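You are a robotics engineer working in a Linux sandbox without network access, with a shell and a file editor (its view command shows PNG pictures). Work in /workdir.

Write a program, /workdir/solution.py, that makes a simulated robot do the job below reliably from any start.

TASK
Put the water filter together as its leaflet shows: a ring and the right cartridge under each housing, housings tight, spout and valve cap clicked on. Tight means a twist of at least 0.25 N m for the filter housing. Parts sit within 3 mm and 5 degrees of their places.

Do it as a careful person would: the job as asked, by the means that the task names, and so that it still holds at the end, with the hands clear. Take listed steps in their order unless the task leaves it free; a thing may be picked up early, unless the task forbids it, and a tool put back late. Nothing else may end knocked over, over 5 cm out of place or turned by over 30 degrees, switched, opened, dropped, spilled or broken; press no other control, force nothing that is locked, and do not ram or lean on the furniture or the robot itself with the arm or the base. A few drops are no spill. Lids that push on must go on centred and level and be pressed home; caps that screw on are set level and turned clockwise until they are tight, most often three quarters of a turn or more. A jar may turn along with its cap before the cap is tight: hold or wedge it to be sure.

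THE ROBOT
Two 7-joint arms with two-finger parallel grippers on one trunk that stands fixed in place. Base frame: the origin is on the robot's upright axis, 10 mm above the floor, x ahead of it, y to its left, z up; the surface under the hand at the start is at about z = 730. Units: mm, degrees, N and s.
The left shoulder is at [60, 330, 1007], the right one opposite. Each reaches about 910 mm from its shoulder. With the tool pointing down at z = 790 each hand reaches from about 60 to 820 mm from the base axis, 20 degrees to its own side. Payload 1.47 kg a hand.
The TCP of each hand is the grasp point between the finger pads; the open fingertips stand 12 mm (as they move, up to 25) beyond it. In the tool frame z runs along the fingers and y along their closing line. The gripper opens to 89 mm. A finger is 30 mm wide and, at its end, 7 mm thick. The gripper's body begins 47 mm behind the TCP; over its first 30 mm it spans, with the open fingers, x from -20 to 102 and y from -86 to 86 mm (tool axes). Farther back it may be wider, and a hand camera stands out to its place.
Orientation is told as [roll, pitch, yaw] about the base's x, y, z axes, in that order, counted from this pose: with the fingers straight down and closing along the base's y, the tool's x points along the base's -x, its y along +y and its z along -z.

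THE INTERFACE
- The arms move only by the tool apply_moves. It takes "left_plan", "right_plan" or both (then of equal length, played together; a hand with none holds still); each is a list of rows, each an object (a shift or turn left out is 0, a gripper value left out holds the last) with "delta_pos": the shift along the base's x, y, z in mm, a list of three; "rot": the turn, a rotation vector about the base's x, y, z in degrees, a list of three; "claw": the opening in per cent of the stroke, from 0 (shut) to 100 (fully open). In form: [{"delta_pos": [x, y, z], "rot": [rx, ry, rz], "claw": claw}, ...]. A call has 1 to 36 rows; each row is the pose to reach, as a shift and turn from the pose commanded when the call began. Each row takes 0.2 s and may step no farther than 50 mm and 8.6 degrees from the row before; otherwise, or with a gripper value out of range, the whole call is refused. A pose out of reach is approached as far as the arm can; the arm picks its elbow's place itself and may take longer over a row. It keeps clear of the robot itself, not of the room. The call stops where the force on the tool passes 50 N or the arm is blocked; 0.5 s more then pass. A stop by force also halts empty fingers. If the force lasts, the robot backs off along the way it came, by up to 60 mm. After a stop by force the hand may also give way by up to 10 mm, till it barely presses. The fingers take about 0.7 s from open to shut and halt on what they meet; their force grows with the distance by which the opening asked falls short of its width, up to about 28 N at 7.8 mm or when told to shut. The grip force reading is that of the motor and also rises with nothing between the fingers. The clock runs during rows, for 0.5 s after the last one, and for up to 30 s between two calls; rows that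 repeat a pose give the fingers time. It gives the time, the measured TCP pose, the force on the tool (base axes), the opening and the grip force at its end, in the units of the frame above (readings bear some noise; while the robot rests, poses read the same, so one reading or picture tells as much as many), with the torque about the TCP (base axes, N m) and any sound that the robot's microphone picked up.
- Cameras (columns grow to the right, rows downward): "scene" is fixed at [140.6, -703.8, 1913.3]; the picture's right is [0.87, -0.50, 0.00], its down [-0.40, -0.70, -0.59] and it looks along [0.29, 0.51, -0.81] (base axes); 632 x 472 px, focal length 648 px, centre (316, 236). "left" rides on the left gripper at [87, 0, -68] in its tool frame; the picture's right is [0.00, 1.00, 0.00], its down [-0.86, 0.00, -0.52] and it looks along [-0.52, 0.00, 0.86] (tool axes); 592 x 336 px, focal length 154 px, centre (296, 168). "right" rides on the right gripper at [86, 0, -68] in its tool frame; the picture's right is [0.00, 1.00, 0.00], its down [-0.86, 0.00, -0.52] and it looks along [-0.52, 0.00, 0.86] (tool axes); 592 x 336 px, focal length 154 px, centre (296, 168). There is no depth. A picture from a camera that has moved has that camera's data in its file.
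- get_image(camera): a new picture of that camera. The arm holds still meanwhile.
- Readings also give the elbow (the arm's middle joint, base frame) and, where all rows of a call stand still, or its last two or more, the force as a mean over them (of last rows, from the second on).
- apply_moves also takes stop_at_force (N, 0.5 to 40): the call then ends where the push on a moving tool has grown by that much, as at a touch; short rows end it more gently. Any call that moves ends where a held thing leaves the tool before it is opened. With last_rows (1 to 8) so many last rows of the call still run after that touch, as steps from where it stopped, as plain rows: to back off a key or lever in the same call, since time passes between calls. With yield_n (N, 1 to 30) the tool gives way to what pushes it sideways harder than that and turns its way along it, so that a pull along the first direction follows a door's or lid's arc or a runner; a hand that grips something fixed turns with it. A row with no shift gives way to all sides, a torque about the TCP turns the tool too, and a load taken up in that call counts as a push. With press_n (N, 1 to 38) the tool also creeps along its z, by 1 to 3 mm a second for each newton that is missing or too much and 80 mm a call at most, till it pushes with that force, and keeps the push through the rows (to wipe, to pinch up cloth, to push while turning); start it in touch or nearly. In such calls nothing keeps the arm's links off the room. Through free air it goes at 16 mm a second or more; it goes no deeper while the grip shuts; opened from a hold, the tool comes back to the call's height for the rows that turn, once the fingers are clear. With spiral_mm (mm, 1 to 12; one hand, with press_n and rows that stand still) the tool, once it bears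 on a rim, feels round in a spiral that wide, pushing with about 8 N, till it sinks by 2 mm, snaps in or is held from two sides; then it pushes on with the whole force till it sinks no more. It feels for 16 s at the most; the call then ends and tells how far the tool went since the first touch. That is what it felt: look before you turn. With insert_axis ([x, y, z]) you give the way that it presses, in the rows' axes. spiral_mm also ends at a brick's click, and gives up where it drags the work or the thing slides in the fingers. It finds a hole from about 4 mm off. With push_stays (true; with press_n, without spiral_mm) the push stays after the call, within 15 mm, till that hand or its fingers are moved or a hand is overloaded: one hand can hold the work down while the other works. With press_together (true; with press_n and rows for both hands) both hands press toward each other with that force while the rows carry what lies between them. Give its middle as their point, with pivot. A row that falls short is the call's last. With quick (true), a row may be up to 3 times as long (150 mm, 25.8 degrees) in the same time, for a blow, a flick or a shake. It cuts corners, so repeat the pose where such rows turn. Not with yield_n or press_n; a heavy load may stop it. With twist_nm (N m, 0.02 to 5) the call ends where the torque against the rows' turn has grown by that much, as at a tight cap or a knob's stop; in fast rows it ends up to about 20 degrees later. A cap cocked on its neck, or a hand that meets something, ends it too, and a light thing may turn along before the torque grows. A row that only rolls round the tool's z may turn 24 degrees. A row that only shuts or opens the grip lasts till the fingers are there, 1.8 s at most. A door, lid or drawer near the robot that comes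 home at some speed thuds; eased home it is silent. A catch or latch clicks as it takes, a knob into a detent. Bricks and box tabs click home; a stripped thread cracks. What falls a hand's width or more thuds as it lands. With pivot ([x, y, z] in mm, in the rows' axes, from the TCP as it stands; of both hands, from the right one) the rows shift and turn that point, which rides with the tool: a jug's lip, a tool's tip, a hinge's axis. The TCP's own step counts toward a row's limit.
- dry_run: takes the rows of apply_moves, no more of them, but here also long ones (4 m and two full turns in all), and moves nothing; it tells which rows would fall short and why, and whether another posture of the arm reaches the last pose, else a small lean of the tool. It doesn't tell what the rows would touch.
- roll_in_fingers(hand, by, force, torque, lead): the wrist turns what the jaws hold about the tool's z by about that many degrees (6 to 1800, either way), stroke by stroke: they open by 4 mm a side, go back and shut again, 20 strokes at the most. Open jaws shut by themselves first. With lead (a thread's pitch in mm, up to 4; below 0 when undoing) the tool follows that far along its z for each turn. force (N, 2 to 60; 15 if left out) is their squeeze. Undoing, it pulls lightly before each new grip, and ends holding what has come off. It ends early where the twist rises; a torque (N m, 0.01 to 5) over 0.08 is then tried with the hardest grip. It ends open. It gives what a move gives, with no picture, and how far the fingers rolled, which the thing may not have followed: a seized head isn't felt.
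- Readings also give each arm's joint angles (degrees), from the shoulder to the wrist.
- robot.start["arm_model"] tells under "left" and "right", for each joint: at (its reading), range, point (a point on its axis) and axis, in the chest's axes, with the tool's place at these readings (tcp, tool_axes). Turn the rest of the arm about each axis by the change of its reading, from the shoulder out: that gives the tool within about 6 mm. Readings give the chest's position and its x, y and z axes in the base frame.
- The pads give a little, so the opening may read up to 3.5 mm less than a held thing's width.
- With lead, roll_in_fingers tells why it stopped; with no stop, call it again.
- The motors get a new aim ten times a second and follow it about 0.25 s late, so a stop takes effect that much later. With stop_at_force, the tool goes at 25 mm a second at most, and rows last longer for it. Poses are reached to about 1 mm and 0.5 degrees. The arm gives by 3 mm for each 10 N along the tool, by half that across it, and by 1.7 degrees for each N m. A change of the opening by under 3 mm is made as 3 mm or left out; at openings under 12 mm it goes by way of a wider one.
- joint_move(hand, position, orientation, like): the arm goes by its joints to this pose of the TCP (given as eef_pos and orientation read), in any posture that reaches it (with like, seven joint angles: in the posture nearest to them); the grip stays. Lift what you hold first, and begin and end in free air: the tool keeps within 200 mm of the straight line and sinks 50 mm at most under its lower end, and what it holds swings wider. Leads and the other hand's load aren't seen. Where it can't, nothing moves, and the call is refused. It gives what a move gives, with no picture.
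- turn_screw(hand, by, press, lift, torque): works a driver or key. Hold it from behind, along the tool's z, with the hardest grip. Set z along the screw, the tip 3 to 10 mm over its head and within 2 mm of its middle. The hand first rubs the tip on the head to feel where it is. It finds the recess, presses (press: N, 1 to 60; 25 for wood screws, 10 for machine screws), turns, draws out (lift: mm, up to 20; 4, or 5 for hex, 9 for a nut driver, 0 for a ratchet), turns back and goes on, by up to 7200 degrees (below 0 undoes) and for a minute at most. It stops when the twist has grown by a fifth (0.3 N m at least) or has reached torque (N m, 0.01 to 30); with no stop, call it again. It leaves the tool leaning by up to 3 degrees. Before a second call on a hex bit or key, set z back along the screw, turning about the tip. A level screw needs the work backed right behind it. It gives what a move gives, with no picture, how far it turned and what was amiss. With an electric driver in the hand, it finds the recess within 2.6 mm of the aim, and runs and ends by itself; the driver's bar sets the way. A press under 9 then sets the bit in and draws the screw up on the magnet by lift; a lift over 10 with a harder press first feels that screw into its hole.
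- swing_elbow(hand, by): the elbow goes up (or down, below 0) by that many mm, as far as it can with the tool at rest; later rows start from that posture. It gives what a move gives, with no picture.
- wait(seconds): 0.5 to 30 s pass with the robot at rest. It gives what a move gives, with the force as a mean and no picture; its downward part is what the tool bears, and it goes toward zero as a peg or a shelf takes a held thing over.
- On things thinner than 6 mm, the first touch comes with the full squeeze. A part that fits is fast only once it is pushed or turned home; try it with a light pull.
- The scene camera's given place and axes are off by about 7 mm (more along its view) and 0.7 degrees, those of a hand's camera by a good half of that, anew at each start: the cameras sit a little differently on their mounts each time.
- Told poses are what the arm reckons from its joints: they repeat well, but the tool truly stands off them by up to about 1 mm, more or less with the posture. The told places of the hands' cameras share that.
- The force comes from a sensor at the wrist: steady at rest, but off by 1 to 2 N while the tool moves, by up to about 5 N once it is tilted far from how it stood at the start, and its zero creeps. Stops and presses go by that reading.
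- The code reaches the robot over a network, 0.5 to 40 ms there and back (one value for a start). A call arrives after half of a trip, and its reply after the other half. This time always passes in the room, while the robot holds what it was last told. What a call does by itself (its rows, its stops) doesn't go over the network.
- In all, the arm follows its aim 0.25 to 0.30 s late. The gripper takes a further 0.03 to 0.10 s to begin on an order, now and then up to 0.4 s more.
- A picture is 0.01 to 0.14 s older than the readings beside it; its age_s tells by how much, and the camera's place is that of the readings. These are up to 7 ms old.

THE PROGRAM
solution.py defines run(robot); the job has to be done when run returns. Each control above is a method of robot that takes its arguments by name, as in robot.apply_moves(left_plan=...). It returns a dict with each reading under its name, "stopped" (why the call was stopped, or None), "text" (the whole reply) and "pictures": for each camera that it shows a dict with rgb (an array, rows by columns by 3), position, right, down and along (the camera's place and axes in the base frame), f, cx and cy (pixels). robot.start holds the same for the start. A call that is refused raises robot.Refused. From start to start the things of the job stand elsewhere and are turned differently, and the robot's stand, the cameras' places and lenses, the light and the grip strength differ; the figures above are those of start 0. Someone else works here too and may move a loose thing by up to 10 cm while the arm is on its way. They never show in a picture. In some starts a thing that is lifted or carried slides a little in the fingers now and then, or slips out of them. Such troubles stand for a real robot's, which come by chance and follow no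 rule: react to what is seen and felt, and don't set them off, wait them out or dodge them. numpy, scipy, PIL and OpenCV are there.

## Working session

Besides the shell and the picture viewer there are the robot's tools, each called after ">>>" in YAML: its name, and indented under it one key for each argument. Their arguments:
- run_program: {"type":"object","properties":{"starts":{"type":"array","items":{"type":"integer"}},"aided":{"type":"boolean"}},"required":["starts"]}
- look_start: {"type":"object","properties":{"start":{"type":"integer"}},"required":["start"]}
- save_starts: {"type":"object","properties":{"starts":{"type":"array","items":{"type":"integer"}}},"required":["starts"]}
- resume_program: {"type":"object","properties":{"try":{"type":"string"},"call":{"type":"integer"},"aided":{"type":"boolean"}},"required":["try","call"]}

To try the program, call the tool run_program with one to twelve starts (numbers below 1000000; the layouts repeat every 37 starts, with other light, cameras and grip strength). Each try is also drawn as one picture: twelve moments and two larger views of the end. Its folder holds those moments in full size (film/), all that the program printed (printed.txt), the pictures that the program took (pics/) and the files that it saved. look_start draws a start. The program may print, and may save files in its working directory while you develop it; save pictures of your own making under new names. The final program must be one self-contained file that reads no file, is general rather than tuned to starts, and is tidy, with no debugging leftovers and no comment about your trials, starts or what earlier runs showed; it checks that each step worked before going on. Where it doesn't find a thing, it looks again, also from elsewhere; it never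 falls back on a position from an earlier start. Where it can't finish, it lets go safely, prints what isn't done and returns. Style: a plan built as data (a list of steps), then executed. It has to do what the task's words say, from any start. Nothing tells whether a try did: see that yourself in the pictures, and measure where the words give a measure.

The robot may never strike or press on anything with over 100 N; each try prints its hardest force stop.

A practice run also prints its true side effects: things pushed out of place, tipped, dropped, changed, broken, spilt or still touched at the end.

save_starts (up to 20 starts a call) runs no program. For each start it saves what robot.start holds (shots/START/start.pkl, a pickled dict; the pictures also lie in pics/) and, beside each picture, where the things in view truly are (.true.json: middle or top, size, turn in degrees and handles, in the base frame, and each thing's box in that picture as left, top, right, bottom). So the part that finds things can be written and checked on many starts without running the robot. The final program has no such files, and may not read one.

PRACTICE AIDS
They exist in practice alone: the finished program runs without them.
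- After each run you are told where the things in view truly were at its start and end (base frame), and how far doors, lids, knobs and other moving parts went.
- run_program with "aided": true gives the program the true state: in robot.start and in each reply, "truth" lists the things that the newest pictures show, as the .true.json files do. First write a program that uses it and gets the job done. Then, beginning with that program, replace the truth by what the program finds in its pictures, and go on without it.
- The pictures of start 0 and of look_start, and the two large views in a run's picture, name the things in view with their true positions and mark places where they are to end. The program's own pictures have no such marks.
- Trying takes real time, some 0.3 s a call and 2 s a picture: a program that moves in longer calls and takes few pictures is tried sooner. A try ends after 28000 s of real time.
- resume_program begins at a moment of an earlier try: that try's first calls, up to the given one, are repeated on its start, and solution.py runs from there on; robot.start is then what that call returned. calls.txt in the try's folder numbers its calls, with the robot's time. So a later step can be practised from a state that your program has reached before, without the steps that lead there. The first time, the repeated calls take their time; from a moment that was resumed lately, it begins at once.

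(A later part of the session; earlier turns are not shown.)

```bash
cd /workdir && cat src/30_view.py src/40_parts.py
```

```text
# ---------------------------------------------------------------- pictures

WOOD = np.array([136.0, 100.0, 67.0], np.float32)   # pictures are balanced to give the bench this colour

# Membership (0 to 1) of each colour, from u = log(R/G), v = log(B/G) and the level against the bench.
COLOURS = {
    "wood": lambda u, v, level: ramp(abs(u - 0.31), 0.17, 0.11) * ramp(abs(v + 0.40), 0.21, 0.14)
    * ramp(level, 1.7, 1.5),
    "teal": lambda u, v, level: ramp(u, -0.05, -0.25) * ramp(abs(v - 0.02), 0.22, 0.12),
    "white": lambda u, v, level: ramp(np.hypot(u - 0.05, v + 0.06), 0.27, 0.17) * ramp(level, 0.5, 0.8),
    "black": lambda u, v, level: ramp(np.hypot(u, v), 0.36, 0.24) * ramp(level, 0.85, 0.6),
    "orange": lambda u, v, level: ramp(u, 0.40, 0.50) * ramp(v + 0.25 * u, 0.0, -0.12),
    "red": lambda u, v, level: ramp(u + 2 * np.minimum(v, 0), 0.02, 0.25),
    "blue": lambda u, v, level: ramp(v + 0.2 * u, 0.12, 0.28) * ramp(v - u, 0.1, 0.25) * ramp(level, 0.08, 0.16),
    "tint": lambda u, v, level: ramp(v + 0.45 * u, -0.15, -0.06) * ramp(level, 0.25, 0.45)
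    * ramp(v - u + 0.25 * ramp(level, 1.6, 1.3), -0.12, 0.03),
    "shade": lambda u, v, level: ramp(level * np.exp(v), 0.0, 2.0),
    "chrome": lambda u, v, level: ramp(np.hypot(u - 0.08, v + 0.08), 0.32, 0.2),
}


class View:
    """A hand camera's picture, with the state of the hand when it was taken."""

    def __init__(self, arm, picture):
        self.arm, self.tool, self.gap = arm, arm.frame, arm.gap
        self.told = Frame(np.array(picture["position"], float),
                          np.array([picture["right"], picture["down"], picture["along"]], float).T)
        self.focal, self.centre = picture["f"], np.array([picture["cx"], picture["cy"]]) - 0.5
        self.rgb = picture["rgb"].astype(np.float32) + 4
        red, green, blue = cv2.split(cv2.blur(self.rgb, (5, 5)))
        bench = (abs(np.log(red / green) - 0.31) < 0.14) & (abs(np.log(blue / green) + 0.41) < 0.14)
        self.rgb *= WOOD / np.median(self.rgb[bench], axis=0) if bench.sum() > 1500 else 1
        self.layers = {"rgb": self.rgb, "open": self.unhidden()}

    def camera(self, mount=None):
        mount = self.arm.mount if mount is None else mount
        return self.told.carrying(Frame(mount[:3], rotation(mount[3:])))

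    def project(self, points, mount=None):
        local = self.camera(mount).into(points)
        return local[..., :2] / np.maximum(local[..., 2:], 1.0) * self.focal + self.centre

    def unhidden(self):
        """1 where the hand itself is not in the picture."""
        mask = np.ones(self.rgb.shape[:2], np.uint8)
        for box in hand_boxes(self.gap)[:9]:
            corners = self.project(self.tool.out(list(product(*box))))
            cv2.fillConvexPoly(mask, cv2.convexHull(np.round(corners).astype(np.int32)), 0)
        margin = 3 if self.arm.mount.any() else 21
        return cv2.erode(mask, np.ones((margin, margin), np.uint8)).astype(np.float32)

    def layer(self, name):
        if name not in self.layers:
            red, green, blue = cv2.split(cv2.GaussianBlur(self.rgb, (0, 0), 0.7))
            self.layers[name] = COLOURS[name](np.log(red / green), np.log(blue / green), green / WOOD[1])
        return self.layers[name]

    def sample(self, name, pixels):
        """A layer's values at pixels of any array shape; 0 outside the picture."""
        image, flat = self.layer(name), pixels.reshape(-1, 2)
        grid = np.resize(np.clip(flat, -9, 9999), (len(flat) // 512 + 1, 512, 2)).astype(np.float32)
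        values = cv2.remap(image, grid, None, cv2.INTER_LINEAR).reshape(-1, *image.shape[2:])
        return values[:len(flat)].reshape(pixels.shape[:-1] + image.shape[2:])


def evidence(views, colour, points):
    """The mean membership of points in a colour, over the views that show them."""
    total = seen = 0.0
    for view in views:
        pixels = view.project(points)
        weight = view.sample("open", pixels)
        total, seen = total + weight * view.sample(colour, pixels), seen + weight
    return total / np.maximum(seen, 1.0)


def grid(xs, ys, z):
    return np.stack(np.broadcast_arrays(xs[:, None], ys[None, :], z), axis=-1).astype(float)


# ---------------------------------------------------------------- shapes
# outline(eyes) takes camera places (n, 3) in the shape's own frame.  It gives points on the
# silhouette (n, k, 3), their outward normals square to the line of sight, and which of them count.

def sight_normals(points, tangents, outward, eyes):
    normals = unit(np.cross(tangents, points - eyes[:, None]))
    return normals * np.sign((normals * outward).sum(-1, keepdims=True))


class Slab:
    """A flat block with rounded edges that stands on z = 0."""

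    def __init__(self, colour, back, front, width, height, fillet):
        self.colour, self.height, self.fillet = colour, height, fillet
        self.middle, self.size = np.array([(back + front) / 2, 0, 0]), np.array([front - back, width])
        xs, ys = np.arange(back + 14, front - 13, 8.0), np.arange(12 - width / 2, width / 2 - 11, 4.0)
        self.rim = np.array([(x, s * width / 2, 0) for s in (1, -1) for x in xs]
                            + [(x, y, 0) for x in (front, back) for y in ys])
        self.outward = np.repeat(toward(np.array([90.0, -90, 0, 180])), [len(xs)] * 2 + [len(ys)] * 2, 0)

    def outline(self, eyes):
        side_shows = ((eyes[:, None] - self.rim) * self.outward).sum(-1) > 0
        z = np.where(side_shows, self.fillet, self.height - self.fillet)
        core = self.rim - self.fillet * self.outward + z[..., None] * UP
        normals = sight_normals(core, np.cross(UP, self.outward), self.outward, eyes)
        return core + self.fillet * normals, normals, np.ones(z.shape, bool)

    def outside(self, points):
        """The level distance of points from the footprint; below 0 within it."""
        beyond = abs(points - self.middle)[..., :2] - self.size / 2
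        return np.linalg.norm(np.maximum(beyond, 0), axis=-1) + np.minimum(beyond.max(-1), 0)


class Drum:
    """A cylinder about the z axis, whose upper edge may be rounded off by a bevel."""

    def __init__(self, colour, radius, low, high, ends=(-1, 1), bevel=0.0, weight=1.0):
        self.colour, self.radius, self.low, self.high = colour, radius, low, high
        self.ends, self.bevel, self.weight = ends, bevel, weight

    def outline(self, eyes):
        radial, pieces = toward(np.arange(0, 360, 10.0)), []
        wall_shows = eyes @ radial.T > self.radius
        for end in self.ends:
            z, bevel = (self.high, self.bevel) if end > 0 else (self.low, 0.0)
            core = (self.radius - bevel) * radial + (z - bevel) * UP
            normals = sight_normals(core, np.cross(UP, radial), radial + end * UP, eyes)
            pieces.append((core + bevel * normals, normals, wall_shows != (end * (eyes[:, 2:] - z) > 0)))
        away = np.linalg.norm(eyes[:, :2], axis=1)
        spread = np.degrees(np.arccos(self.radius / np.maximum(away, self.radius)))
        heights = np.arange(self.low + 2, self.high - self.bevel - 1, 4.0)[:, None] * UP
        for side in (1, -1):
            normals = toward(bearing(eyes) + side * spread)[:, None] + 0 * heights
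            counts = np.broadcast_to(away[:, None] > 1.5 * self.radius, normals.shape[:2])
            pieces.append((self.radius * normals + heights, normals, counts))
        return [np.concatenate(piece, axis=1) for piece in zip(*pieces)]

    def distance(self, points):
        beyond = np.stack([np.linalg.norm(points[..., :2], axis=-1) - self.radius,
                           np.maximum(self.low - points[..., 2], points[..., 2] - self.high)], axis=-1)
        return np.linalg.norm(np.maximum(beyond, 0), axis=-1) + np.minimum(beyond.max(-1), 0)

    @cached_property
    def surface(self):
        heights = np.linspace(self.low, self.high, 2 + int(self.high - self.low) // 16)
        return np.concatenate([self.radius * toward(np.arange(0, 360, 30.0)) + z * UP for z in heights])


class Tube:
    """A round section along a curve."""

    weight = 1.0

    def __init__(self, colour, radius, curve):
        self.colour, self.radius, self.surface = colour, radius, curve
        self.tangents = unit(np.gradient(curve, axis=0))

    def outline(self, eyes):
        normals = unit(np.cross(self.tangents, self.surface - eyes[:, None]))
        normals = np.concatenate([normals, -normals], axis=1)
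        points = np.tile(self.surface, (2, 1)) + self.radius * normals
        return points, normals, np.ones(normals.shape[:2], bool)

    def distance(self, points):
        return np.linalg.norm(points[..., None, :] - self.surface, axis=-1).min(-1) - self.radius


BASE = Slab("white", -130.0, 210.0, 100.0, 32.0, 4.0)    # its origin is under the middle spigot
BOARD = Slab("teal", -140.0, 140.0, 175.0, 8.0, 0.5)


# ---------------------------------------------------------------- fitting outlines to pictures

class Edges:
    """The edges that a view shows near a shape's expected outline."""

    def __init__(self, view, shape, frame, reach):
        points, normals, counts = (a[0] for a in shape.outline(frame.into(view.camera().at)[None]))
        points, normals = points[counts], normals[counts]
        pixels = view.project(frame.out(points))
        across = view.project(frame.out(points + normals)) - pixels
        scale, across = np.linalg.norm(across, axis=1), unit(across)

        def along(name, offsets):
            return view.sample(name, pixels[:, None] + offsets[..., None] * across[:, None])

        offsets = np.arange(-reach, reach + 0.1, 0.5)[None]
        inner = (along(shape.colour, offsets - 1) + along(shape.colour, offsets - 2)) / 2
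        if isinstance(shape, Slab):
            step = inner + (along("wood", offsets + 1.5) + along("wood", offsets + 3)) / 2 - 1
        else:
            step = inner - (along(shape.colour, offsets + 1) + along(shape.colour, offsets + 2)) / 2
        step *= along("open", offsets - 2) * along("open", offsets + 2)
        best = np.argmax(step - 0.2 * abs(offsets) / reach, axis=1)
        found = offsets[0, best]
        for _ in range(2):  # place the edge finely by unmixing the colours on its two sides
            rgb = along("rgb", found[:, None] + np.linspace(-2, 2, 9))
            contrast = rgb[:, :1] - rgb[:, -1:]
            share = ((rgb - rgb[:, -1:]) * contrast).sum(-1) / ((contrast ** 2).sum(-1) + 1e-3)
            found = found + np.clip(0.5 * (np.clip(share, 0, 1).sum(1) - 0.5) - 2, -1, 1)
        good = (step[np.arange(len(best)), best] > 0.45) & (scale > 0.3)
        self.view, self.points, self.across = view, points[good], across[good]
        self.target = (pixels * across).sum(1)[good] + found[good]
        self.expected = int(((view.sample("open", pixels) > 0.9) & (scale > 0.3)).sum())

    def errors(self, frame, mount=None):
        return (self.view.project(frame.out(self.points), mount) * self.across).sum(1) - self.target


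def solve(errors, start, spread):
    """Robust least squares on pixel errors, with each unknown expected within its spread of 0."""
    def residuals(x):
        e = errors(x)
        return np.concatenate([np.sign(e) * np.sqrt(np.log1p((e / 0.6) ** 2)) * 0.6, x / spread])
    return least_squares(residuals, start, x_scale=np.minimum(spread, 1.0), max_nfev=12).x


def find_slab(views, slab, table, xs, ys, yaws, avoid=()):
    """The frame at which a slab's colour, with bare bench round it, fits the views best."""
    cell, cells = xs[1] - xs[0], grid(xs, ys, table + slab.height)
    inside, around = (evidence(views, c, cells).astype(np.float32) for c in (slab.colour, "wood"))
    for other in avoid:
        inside[slab.outside(other.into(cells)) < 20] = 0
    span = np.arange(-200, 201, cell)
    best = (-1.0, None)
    for yaw in yaws:
        beyond = slab.outside(grid(span, span, 0.0) @ rotation(UP * yaw) + slab.middle)
        masks = (beyond < 0, (beyond > 0) & (beyond < 22))
        score = sum(cv2.filter2D(image, -1, (mask / mask.sum()).astype(np.float32), borderType=cv2.BORDER_CONSTANT)
                    for image, mask in zip((inside, around), masks))
        i, j = np.unravel_index(score.argmax(), score.shape)
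        if score[i, j] > best[0]:
            best = (score[i, j], Frame.upright([xs[i], ys[j], table] - rotation(UP * yaw) @ slab.middle, yaw))
    return best[1] if best[0] > 0.85 else None


def reverse(slab, frame):
    return frame.carrying(Frame.upright(2 * slab.middle, 180.0))


def calibrate(arms, views, slabs):
    """Fit the cameras' mounts, the bench's height and the (slab, frame) pairs to all views at once."""
    def frames(x):
        return [frame.nudged([x[1 + 3 * i], x[2 + 3 * i], x[0], 0, 0, x[3 + 3 * i]])
                for i, (_, frame) in enumerate(slabs)]

    def mounts(x):
        return dict(zip(arms, x[1 + 3 * len(slabs):].reshape(-1, 6)))

    def errors(x):
        placed, mounted = frames(x), mounts(x)
        return np.concatenate([e.errors(placed[i], mounted[e.view.arm]) for i, e in edges])

    spread = np.array([30.0] + [30, 30, 10] * len(slabs) + [4, 4, 8, 0.6, 0.6, 0.6] * len(arms))
    x = np.zeros(len(spread))
    for reach in (14, 10, 6, 3, 2):
        edges = [(i, Edges(view, slabs[i][0], frame, reach)) for i, frame in enumerate(frames(x)) for view in views]
        x = solve(errors, x, spread)
        for arm, mount in mounts(x).items():
            arm.mount = mount
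    for view in views:
        view.layers["open"] = view.unhidden()
    return frames(x), float(np.median(abs(errors(x))))


# ---------------------------------------------------------------- the parts
# A part's origin is the middle of its foot, and z is its axis.

class Kind:
    """A sort of part: its shapes, how wide it is in the fingers and the heights to take it at."""

    def __init__(self, name, count, shapes, height, radius, width, holds, least_score):
        self.name, self.count, self.shapes, self.least_score = name, count, shapes, least_score
        self.height, self.radius, self.width, self.holds = height, radius, width, holds
        self.middle, self.opening = UP * height / 2, width + (14 if width > 9 else 11)
        self.surface = np.concatenate([shape.surface for shape in shapes])
        self.thin = isinstance(shapes[0], Tube)
        self.core = self.surface[::5] if self.thin else np.linspace(0.1, 0.9, 4)[:, None] * height * UP

    def distance(self, points):
        return np.min([shape.distance(points) for shape in self.shapes], axis=0)


def cartridge(name, colour):
    return Kind(f"{name} cartridge", 1, [Drum(colour, 18.2, 0, 92)], 92, 18.2, 36.4, (87, 76, 64), 0.42)


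def swan_neck():
    bend = np.radians(np.arange(0, 181, 9.0))
    arch = np.column_stack([38 - 38 * np.cos(bend), 0 * bend, 113 + 38 * np.sin(bend)])
    return np.concatenate([np.arange(3, 113, 5.0)[:, None] * UP, arch])


RING = Kind("sealing ring", 3, [Tube("red", 2.1, 26.3 * toward(np.arange(0, 360, 8.0)) + 2 * UP)], 4, 28, 8.8, (0,), 0.4)
COTTON, CARBON, CERAMIC = cartridge("cotton", "white"), cartridge("carbon", "black"), cartridge("ceramic", "orange")
HOUSING = Kind("housing", 3, [Drum("tint", 26.3, 16, 96, (1,), 7.0), Drum("blue", 28.5, 0, 16, (-1,), weight=2.0)],
               96, 28.5, 52.4, (84, 72, 60), 0.27)
CAP = Kind("valve cap", 1, [Drum("blue", 13.1, 0, 18, bevel=1.0)], 19, 13.5, 26.8, (28,), 0.35)
SPOUT = Kind("spout", 1, [Tube("chrome", 5.0, swan_neck())], 156, 5, 10.0, (116, 100, 84), 0.2)


def agreement(kind, ats, axes, views, margin):
    """For each of many poses, how far the views show the kind's colours inside its outline only."""
    total = count = 0.0
    for view, shape in product(views, kind.shapes):
        eyes = np.einsum("ni,nij->nj", view.camera().at - ats, axes)
        points, normals, counts = shape.outline(eyes)
        apart = margin + 1.3 * np.linalg.norm(eyes - kind.middle, axis=1)[:, None, None] / view.focal
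        inner, outer = (view.project((points + step * normals) @ axes.transpose(0, 2, 1) + ats[:, None])
                        for step in (-np.minimum(apart, shape.radius), apart))
        weight = shape.weight * counts * view.sample("open", inner) * view.sample("open", outer)
        total += (weight * (view.sample(shape.colour, inner) - 0.7 * view.sample(shape.colour, outer))).sum(1)
        count += (0.8 * weight + 0.2 * shape.weight * counts).sum(1)
    return total / np.maximum(count, 30.0)


def climb(kind, seeds, views, shift, turn):
    """From the seed frames, the best frame that a narrowing random search finds, and its score."""
    random = np.random.default_rng(0)
    middles, axes = np.array([s.out(kind.middle) for s in seeds]), np.array([s.axes for s in seeds])
    for scale in 0.8 ** np.arange(12):
        ats = middles - axes @ kind.middle
        scores = agreement(kind, ats, axes, views, 3 * scale)
        best = np.argsort(-scores)[:8]
        found = Frame(ats[best[0]], axes[best[0]]), float(scores[best[0]])
        noise = random.normal(size=(96, 6)) * scale * (np.arange(96) >= len(best))[:, None]
        parents = np.resize(best, 96)
        middles, axes = middles[parents] + noise[:, :3] * shift, rotation(noise[:, 3:] * turn) @ axes[parents]
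    return found


def refine(shapes, frame, views, anchor, spread, reaches=(3, 2)):
    """Fit outlines to edges.  spread tells how far the frame may shift and turn in the anchor's axes.

    Gives the frame, and the share of the expected outline that was found there.
    """
    local, x = frame.seen_from(anchor), np.zeros(6)

    def placed(x):
        return anchor.carrying(Frame(x[:3], rotation(x[3:]))).carrying(local)

    def errors(x):
        return np.concatenate([e.errors(placed(x)) for e in edges])

    for reach in reaches:
        edges = [Edges(view, shape, placed(x), reach) for view, shape in product(views, shapes)]
        x = solve(errors, x, np.array(spread, float))
    return placed(x), (abs(errors(x)) < 1.2).sum() / max(sum(e.expected for e in edges), 12)


def resting(kind):
    """The ways a part can rest on a flat top with its middle over the origin."""
    standing = {SPOUT: [], HOUSING: [0, 180]}.get(kind, [0])
    frames = [Frame(UP * kind.height * flip / 180, rotation([flip, 0, 0])) for flip in standing]
    for roll, yaw in product({RING: [], SPOUT: [90, -90]}.get(kind, [90]), range(0, 360, 10 if kind is SPOUT else 30)):
        axes = rotation(UP * yaw) @ rotation([roll, 0, 0])
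        frames.append(Frame(UP * kind.radius - axes @ kind.middle, axes))
    return frames


def search(kind, views, spots, tries):
    """The best (frame, score) pairs for parts that rest near any of the spots, best first."""
    ats, axes = [], []
    for way in resting(kind):
        likely = evidence(views, kind.shapes[0].colour, spots[:, None] + way.out(kind.core)).mean(1)
        ats.extend(spots[likely > (0.15 if kind.thin else 0.4)] + way.at)
        axes.extend([way.axes] * (len(ats) - len(axes)))
    ats, axes, found = np.reshape(ats, (-1, 3)), np.reshape(axes, (-1, 3, 3)), []
    scores = np.concatenate([[]] + [agreement(kind, ats[i:i + 500], axes[i:i + 500], views, 4.0)
                                    for i in range(0, len(ats), 500)])
    middles = ats + axes @ kind.middle
    while len(found) < tries and scores.max(initial=0) > 0.1:
        close = flat_distance(middles, middles[scores.argmax()]) < 35
        fits = []
        for group in (close & (axes[:, 2, 2] > 0.5), close & (axes[:, 2, 2] <= 0.5)):
            seeds = [Frame(ats[i], axes[i]) for i in np.argsort(-scores * group)[:8] if group[i]]
            if seeds:
                frame, score = climb(kind, seeds, views, np.array([5, 5, 3]), np.array([6, 6, 10]))
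                fits.append((frame, score - 0.06 * (frame.tilt > 50)))
        found.append(max(fits, key=lambda fit: fit[1]))
        scores[close | (flat_distance(middles, found[-1][0].out(kind.middle)) < 35)] = 0
    return sorted(found, key=lambda fit: -fit[1])


def score_of(kind, frame, views):
    return float(agreement(kind, frame.at[None], frame.axes[None], views, 1.0)[0])
```

```bash
cd /workdir && cat src/50_bench.py src/60_plan.py
```

```text
# ---------------------------------------------------------------- what is on the bench

COLLARS, VALVE, SOCKET = [(-85.0, 0.0), (0.0, 0.0), (85.0, 0.0)], (168.7, -26.0), (168.7, 26.0)    # on the base
RING_RESTS, HOLDER = [(-90.0, 40.0), (0.0, 40.0), (90.0, 40.0)], (89.5, -45.0)                  # on the seal board
INLET = (-136.0, 0.0, 16.0)
FITTINGS = np.concatenate(
    [Drum("white", radius, 32, top).surface + (*place, 0) for place, radius, top in
     [(c, 22, 46) for c in COLLARS] + [(c, 5.5, 56) for c in COLLARS] + [(VALVE, 5, 46), (SOCKET, 11, 50)]]
    + [grid(np.arange(-130, 211, 10), np.arange(-50, 51, 10), 32).reshape(-1, 3)])
CELL = 5.0
XS, YS = np.arange(200, 1000, CELL), np.arange(-850, 750, CELL)


def grown(mask, distance):
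    return CELL * ndimage.distance_transform_edt(~mask) <= distance


class Part:
    def __init__(self, kind, frame, views):
        self.kind, self.frame, self.seated = kind, frame, False
        self.views = views      # those that show it where it is now

    @property
    def middle(self):
        return self.frame.out(self.kind.middle)


class Bench:
    """The base, the boards, the parts, and a mound over everything else that stands there."""

    def __init__(self):
        self.top, self.base, self.boards, self.parts = 740.0, None, [], []
        self.spots = self.clutter = self.clearings = None

    def find_slabs(self, views):
        base = find_slab(views, BASE, self.top, XS, YS, range(0, 180, 4))
        boards = []
        while len(boards) < 2 and None not in boards:
            boards.append(find_slab(views, BOARD, self.top, XS, YS, range(-88, 92, 4), boards))
        if None in (base, *boards):
            raise Trouble("the base or a board is not in sight")
        self.base, self.boards = base, boards

    def orient_slabs(self, views):
        """Turn the base's frame so that its dark fittings and its blue inlet fit, and put the seal board first."""
        def whiteness(base):
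            patch = grid(np.arange(-6, 7, 3), np.arange(-6, 7, 3), 0)
            points = base.out([patch + (*VALVE, 35), patch + (*SOCKET, 50)])
            return evidence(views, "shade", points).mean() - 0.3 * evidence(views, "blue", base.out([INLET]))[0]

        def rings_on(board):
            points = np.concatenate([RING.surface + (*rest, 16) for rest in RING_RESTS])
            return evidence(views, "red", board.out(points)).mean()

        self.base = min(self.base, reverse(BASE, self.base), key=whiteness)
        self.boards = sorted((max(board, reverse(BOARD, board), key=rings_on) for board in self.boards),
                             key=rings_on, reverse=True)

    def move_base(self, base):
        for part in self.parts:
            if part.seated:
                part.frame = base.carrying(part.frame.seen_from(self.base))
        self.base = base

    def follow_base(self, views):
        """Fit the base to close views, for it slides a little as parts are pushed on."""
        base, share = refine([BASE], self.base, views, self.base, [1.5, 1.5, 0.01, 0.001, 0.001, 1], (6, 3, 2))
        if share < 0.25:
            raise Lost("the base is not where it was")
        self.move_base(base)

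    def follow_slabs(self, views):
        """Find the base and the boards again, near where they were."""
        def follow(slab, frame):
            xs, ys = (np.arange(-300, 301, CELL) + centre for centre in frame.out(slab.middle)[:2])
            frame = find_slab(views, slab, self.top, xs, ys, frame.yaw + np.arange(-40, 41, 4)) or frame
            return refine([slab], frame, views, frame, [9, 9, 0.01, 0.001, 0.001, 5], (8, 5, 3, 2))[0]

        self.move_base(follow(BASE, self.base))
        self.boards = [follow(BOARD, board) for board in self.boards]

    def floor(self, points):
        """The height of the flat top under points."""
        slabs = [(BASE, self.base)] + [(BOARD, board) for board in self.boards]
        return self.top + np.max([slab.height * (slab.outside(f.into(points)) < 0) for slab, f in slabs], axis=0)

    def map_clutter(self, wood):
        cells = grid(XS, YS, self.top)
        known = self.floor(cells) > self.top
        for part in self.parts:
            known |= flat_distance(cells, part.middle) < (75 if part.frame.tilt > 45 else 40)
        known = grown(known, 15)
        behind_edge = np.maximum.accumulate(~grown(wood < 0.35, 10), axis=0)
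        other = ~grown(~grown((wood < 0.35) & ~known & behind_edge, 60), 60) & ~known
        depth = CELL * ndimage.distance_transform_edt(other)
        self.clutter = (cells + UP * np.minimum(25 + 1.8 * depth, 270)[..., None])[::3, ::3][other[::3, ::3]]
        self.clearings = cells[::8, ::8][~grown((wood < 0.35) | other | (self.floor(cells) > self.top), 48)[::8, ::8]]

    def loose(self, kind):
        return [part for part in self.parts if part.kind is kind and not part.seated]

    def room(self, points, ignoring=None):
        """The distance of points from the inlet and from all known parts but one."""
        return np.min([np.linalg.norm(points - self.base.out(INLET), axis=-1) - 12]
                      + [p.kind.distance(p.frame.into(points)) for p in self.parts if p is not ignoring], axis=0)

    def obstacles(self, ignoring):
        return np.concatenate([self.base.out(FITTINGS), self.boards[0].out(Drum("teal", 9, 8, 28).surface + (*HOLDER, 0))]
                              + [board.out(BOARD.rim + BOARD.height * UP) for board in self.boards]
                              + [p.frame.out(p.kind.surface) for p in self.parts if p is not ignoring])

    def sightings(self, kind, views, spots, tries, ignoring=None):
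        """The frames at which the views show a part of that kind that is not known already."""
        if kind is SPOUT:
            seeds = [self.boards[0].carrying(Frame.upright((*HOLDER, 8), yaw)) for yaw in range(0, 360, 3)]
            frame, score = climb(kind, seeds, views, np.zeros(3), 2 * UP)
            if score > kind.least_score:
                yield frame
        spots = spots[self.room(spots + 10 * UP, ignoring) > 2] + 6 * UP * (kind is RING)
        for frame, score in search(kind, views, spots, tries):
            room = self.room(frame.out(kind.core), ignoring)
            if score > kind.least_score and (np.median(room) > 3 if kind is RING else room.min() > 0):
                yield frame

    def take_stock(self, views):
        cells = grid(XS, YS, self.top)
        wood = evidence(views, "wood", cells)
        cells[..., 2] = self.floor(cells)
        on_bench = ~grown(~grown(~grown(wood < 0.35, 10) | (cells[..., 2] > self.top), 70), 70)
        self.spots = cells[::2, ::2][on_bench[::2, ::2]]
        self.parts = [part for part in self.parts if part.seated]
        for kind in (CERAMIC, CARBON, COTTON, HOUSING, RING, CAP, SPOUT):
            missing = kind.count - sum(part.kind is kind for part in self.parts)
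            for _, frame in zip(range(missing), self.sightings(kind, views, self.spots, 2 * kind.count + 3)):
                self.parts.append(Part(kind, self.settle(kind, frame, views), views))
        self.map_clutter(wood)

    def settle(self, kind, frame, views):
        """Fit a part finely; one that is about upright stands square on what is under it."""
        if kind is SPOUT:
            return frame
        frame, _ = refine(kind.shapes, frame, views, Frame.upright(frame.out(kind.middle)), [5] * 3 + [15] * 3, (4, 3, 2))
        if frame.tilt > 90 and kind in (RING, COTTON, CARBON, CERAMIC):
            frame = frame.carrying(Frame(2 * kind.middle, rotation([180, 0, 0])))
        if frame.tilt > (6 if kind is RING else 13):
            return frame
        at = frame.out(kind.middle) - kind.middle
        on_floor = at[2] < self.floor(at) + (4 if kind is RING else 9)
        frame = Frame.upright([*at[:2], self.floor(at) if on_floor else at[2]])
        return refine(kind.shapes, frame, views, frame, [5, 5, 0.01 if on_floor else 3] + [0.001] * 3, (4, 3, 2))[0]


# ---------------------------------------------------------------- choosing grips and paths

LEANS = (0, 10, 20, 30, 42, 55, -15, -30, -42, -55)
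RING_GRIPS = {0: (23.4, 23.5), 28: (25.8, 27.5)}    # lean: the TCP's distance from the ring's axis, and its height

Carry = namedtuple("Carry", "ease arm pick place goal")


def box_distance(boxes, points):
    beyond = np.maximum(boxes[..., 0] - points[:, None], points[:, None] - boxes[..., 1])
    return np.sqrt((np.maximum(beyond, 0) ** 2).sum(-1).min(initial=1e4))


def tip_depth(lean, gap):
    """How far the lowest corner of the fingertips is under the TCP."""
    return tip_length(gap) * np.cos(np.radians(lean)) + 15 * abs(np.sin(np.radians(lean)))


def turns_for(frame):
    """The turns of the hand at which its closing line is square to a part's axis."""
    return np.arange(0, 360, 15.0) if abs(frame.axis[2]) > 0.997 else bearing(frame.axis) + np.array([0, 180])


def holding(held, goal, turn):
    """The tool pose that brings a held part's foot and axis to a goal."""
    slant = np.arctan2(held.axis[0], -held.axis[2]) - np.arctan2(goal.axis @ toward(turn), goal.axis[2])
    pose = Pose(np.zeros(3), turn, float(wrap(np.degrees(slant))))
    return pose.shifted(goal.at - pose.frame.out(held.at))


def headroom(kind, frame, pose):
    """The rise from a grip that brings the fingertips clear over the part."""
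    return frame.out(kind.surface)[:, 2].max() + 22 + tip_depth(pose.lean, kind.opening) - pose.at[2]


class Site:
    """What the hand has to keep clear of round a place while it handles a part."""

    def __init__(self, bench, centre, part=None, radius=330):
        self.bench = bench
        self.things, self.clutter = (points[flat_distance(points, centre) < radius]
                                     for points in (bench.obstacles(part), bench.clutter))

    def ease(self, arm, pose, gap, rise=0.0):
        """A mark for a pose that is entered from that much higher; None where it is not possible."""
        slack = min(arm.slack(pose), arm.slack(pose.shifted(rise * UP)))
        if slack < 0 or abs(pose.lean) > 66:
            return None
        tool, boxes = pose.frame, hand_boxes(gap)
        corners = tool.out([list(product(*box)) for box in boxes])
        height = (corners[..., 2] - self.bench.floor(corners)).min(1)
        things, clutter = (box_distance(boxes, tool.into(points)) for points in (self.things, self.clutter))
        if height[:2].min() < -2 or height[6:].min() < 8 or things < 1 or clutter < 6:
            return None
        return (2 * ramp(slack, 0, 30) + 4 * np.sqrt(ramp(things, 1, 12)) + 2 * ramp(clutter, 6, 50)
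                - abs(pose.lean) * (0.02 if pose.lean > 0 else 0.035) - abs(arm.posture(pose).roll) / 400)

    def passes(self, pose, gap, load):
        """Whether the hand, and the (kind, held) load in it, are well clear of everything."""
        tool, points = pose.frame, np.concatenate([self.things, self.clutter])
        points = points[flat_distance(points, pose.at) < 300]
        if load:
            kind, frame = load[0], tool.carrying(load[1])
            near = frame.into(points[flat_distance(points, frame.at) < 150])
            if kind.distance(near).min(initial=99) < 14 or frame.out(kind.surface)[:, 2].min() < self.bench.top + 30:
                return False
        return box_distance(hand_boxes(gap), tool.into(points)) > 14


def grips(bench, part):
    """Tool poses that take a part, each with a key that is the same for the same hold on it."""
    kind, frame = part.kind, part.frame
    for turn in turns_for(frame):
        if kind is RING:
            for (lean, (offset, height)), side in product(RING_GRIPS.items(), (90, -90)):
                yield (0, lean, side), Pose(frame.at + offset * toward(turn + side) + height * UP, turn, lean)
            continue
        if kind is SPOUT and frame.tilt < 4:
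            turn += frame.yaw
        for (rank, hold), lean in product(enumerate(kind.holds), LEANS):
            at = frame.out(UP * (kind.height / 2 if hold > kind.height and frame.tilt > 50 else hold))
            lowest = bench.floor(at) + np.clip(kind.radius - 12, 1.2, 6) + tip_depth(lean, kind.width)
            yield (rank, lean, turn * (kind is SPOUT or frame.tilt > 4)), Pose(at, turn, lean).at_height(max(at[2], lowest))


def best_picks(bench, arms, part):
    """For each arm and way of holding a part, the easiest grip as (ease, arm, pose); easiest first."""
    kind, site, best = part.kind, Site(bench, part.middle, part), {}
    own = part.frame.out(kind.surface)
    for arm, (key, pose) in product(arms, grips(bench, part)):
        ease = site.ease(arm, pose, kind.opening, headroom(kind, part.frame, pose))
        if ease is None or (kind is not RING and box_distance(hand_boxes(kind.opening), pose.frame.into(own))
                            < (9 if kind is SPOUT else 4)):
            continue
        ease -= 0.4 * key[0]
        if ease > best.get((arm, key), (-99,))[0]:
            best[arm, key] = (ease, arm, pose)
    return sorted(best.values(), key=lambda pick: -pick[0])


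def best_place(site, arm, kind, held, goal, rise):
    """The easiest pose that puts a held part at a goal, as (ease, pose), or None."""
    turns = turns_for(goal)
    if kind is SPOUT:
        turns = [goal.yaw - holding(held, goal, 0.0).frame.carrying(held).yaw]
    poses = [holding(held, goal, turn) for turn in turns]
    marks = [(site.ease(arm, pose, kind.width + 8, max(rise, headroom(kind, goal, pose))), pose) for pose in poses]
    return max((mark for mark in marks if mark[0] is not None), key=lambda mark: mark[0], default=None)


def best_carry(bench, picks, part, goal, rise=0.0):
    """The easiest way to bring a part to a goal in one grip, or None."""
    site, best = Site(bench, goal.at, part), None
    for ease, arm, pick in picks:
        if best and ease + 8 <= best.ease:
            break
        place = best_place(site, arm, part.kind, part.frame.seen_from(pick.frame), goal, rise)
        if place and (not best or ease + place[0] > best.ease):
            best = Carry(ease + place[0], arm, pick, place[1], goal)
    return best


def next_carry(bench, arms, part, goal, rise):
    """The carry to the goal, or else one to a clearing from which the part can go on."""
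    kind, picks = part.kind, best_picks(bench, arms, part)
    direct = best_carry(bench, picks, part, goal, rise)
    if not picks or kind is SPOUT or (direct and part.frame.tilt < 45):
        return direct
    clearings = bench.clearings[bench.room(bench.clearings + 20 * UP, part) > 45]
    detour = flat_distance(clearings, part.middle) + 0.5 * flat_distance(clearings, goal.at)
    clearings = clearings[np.argsort(detour)][:40]
    for ways in (resting(kind)[:1], [way for way in resting(kind) if abs(way.tilt - 90) < 1][::2]):
        options = []
        for spot, way in product(clearings[::len(ways)], ways):
            rested = Part(kind, way.shifted(spot), [])
            first = best_carry(bench, picks, part, rested.frame)
            if not first:
                continue
            onward = (goal, rise) if len(ways) == 1 else (Frame.upright(spot),)
            second = best_carry(bench, best_picks(bench, arms, rested), rested, *onward)
            if second:
                options.append(first._replace(ease=first.ease + 0.5 * second.ease - 12))
            if len(options) == 4:
                break
        if options or direct:
            return max(options, key=lambda carry: carry.ease, default=direct)
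    return None


def path_to(bench, arm, goal, gap, part=None, load=None):
    """Poses up from where the hand is and across to over a goal, as low as is safe."""
    start = arm.pose
    turn, lean, length = arm.turn_between(start, goal), goal.lean - start.lean, flat_distance(start.at, goal.at)
    shares = np.linspace(0, 1, 2 + int(max(length / 34, np.hypot(turn, lean) / 7)))
    site = Site(bench, (start.at + goal.at) / 2, part, length / 2 + 300)
    z = max(start.at[2], goal.at[2])
    while True:
        path = [arm.eased(Pose(start.at + s * (goal.at - start.at), start.turn + s * turn,
                               start.lean + s * lean).at_height(z)) for s in shares]
        if z > bench.top + 320 or all(site.passes(pose, gap, load) for pose in path):
            return path
        z += 15
```

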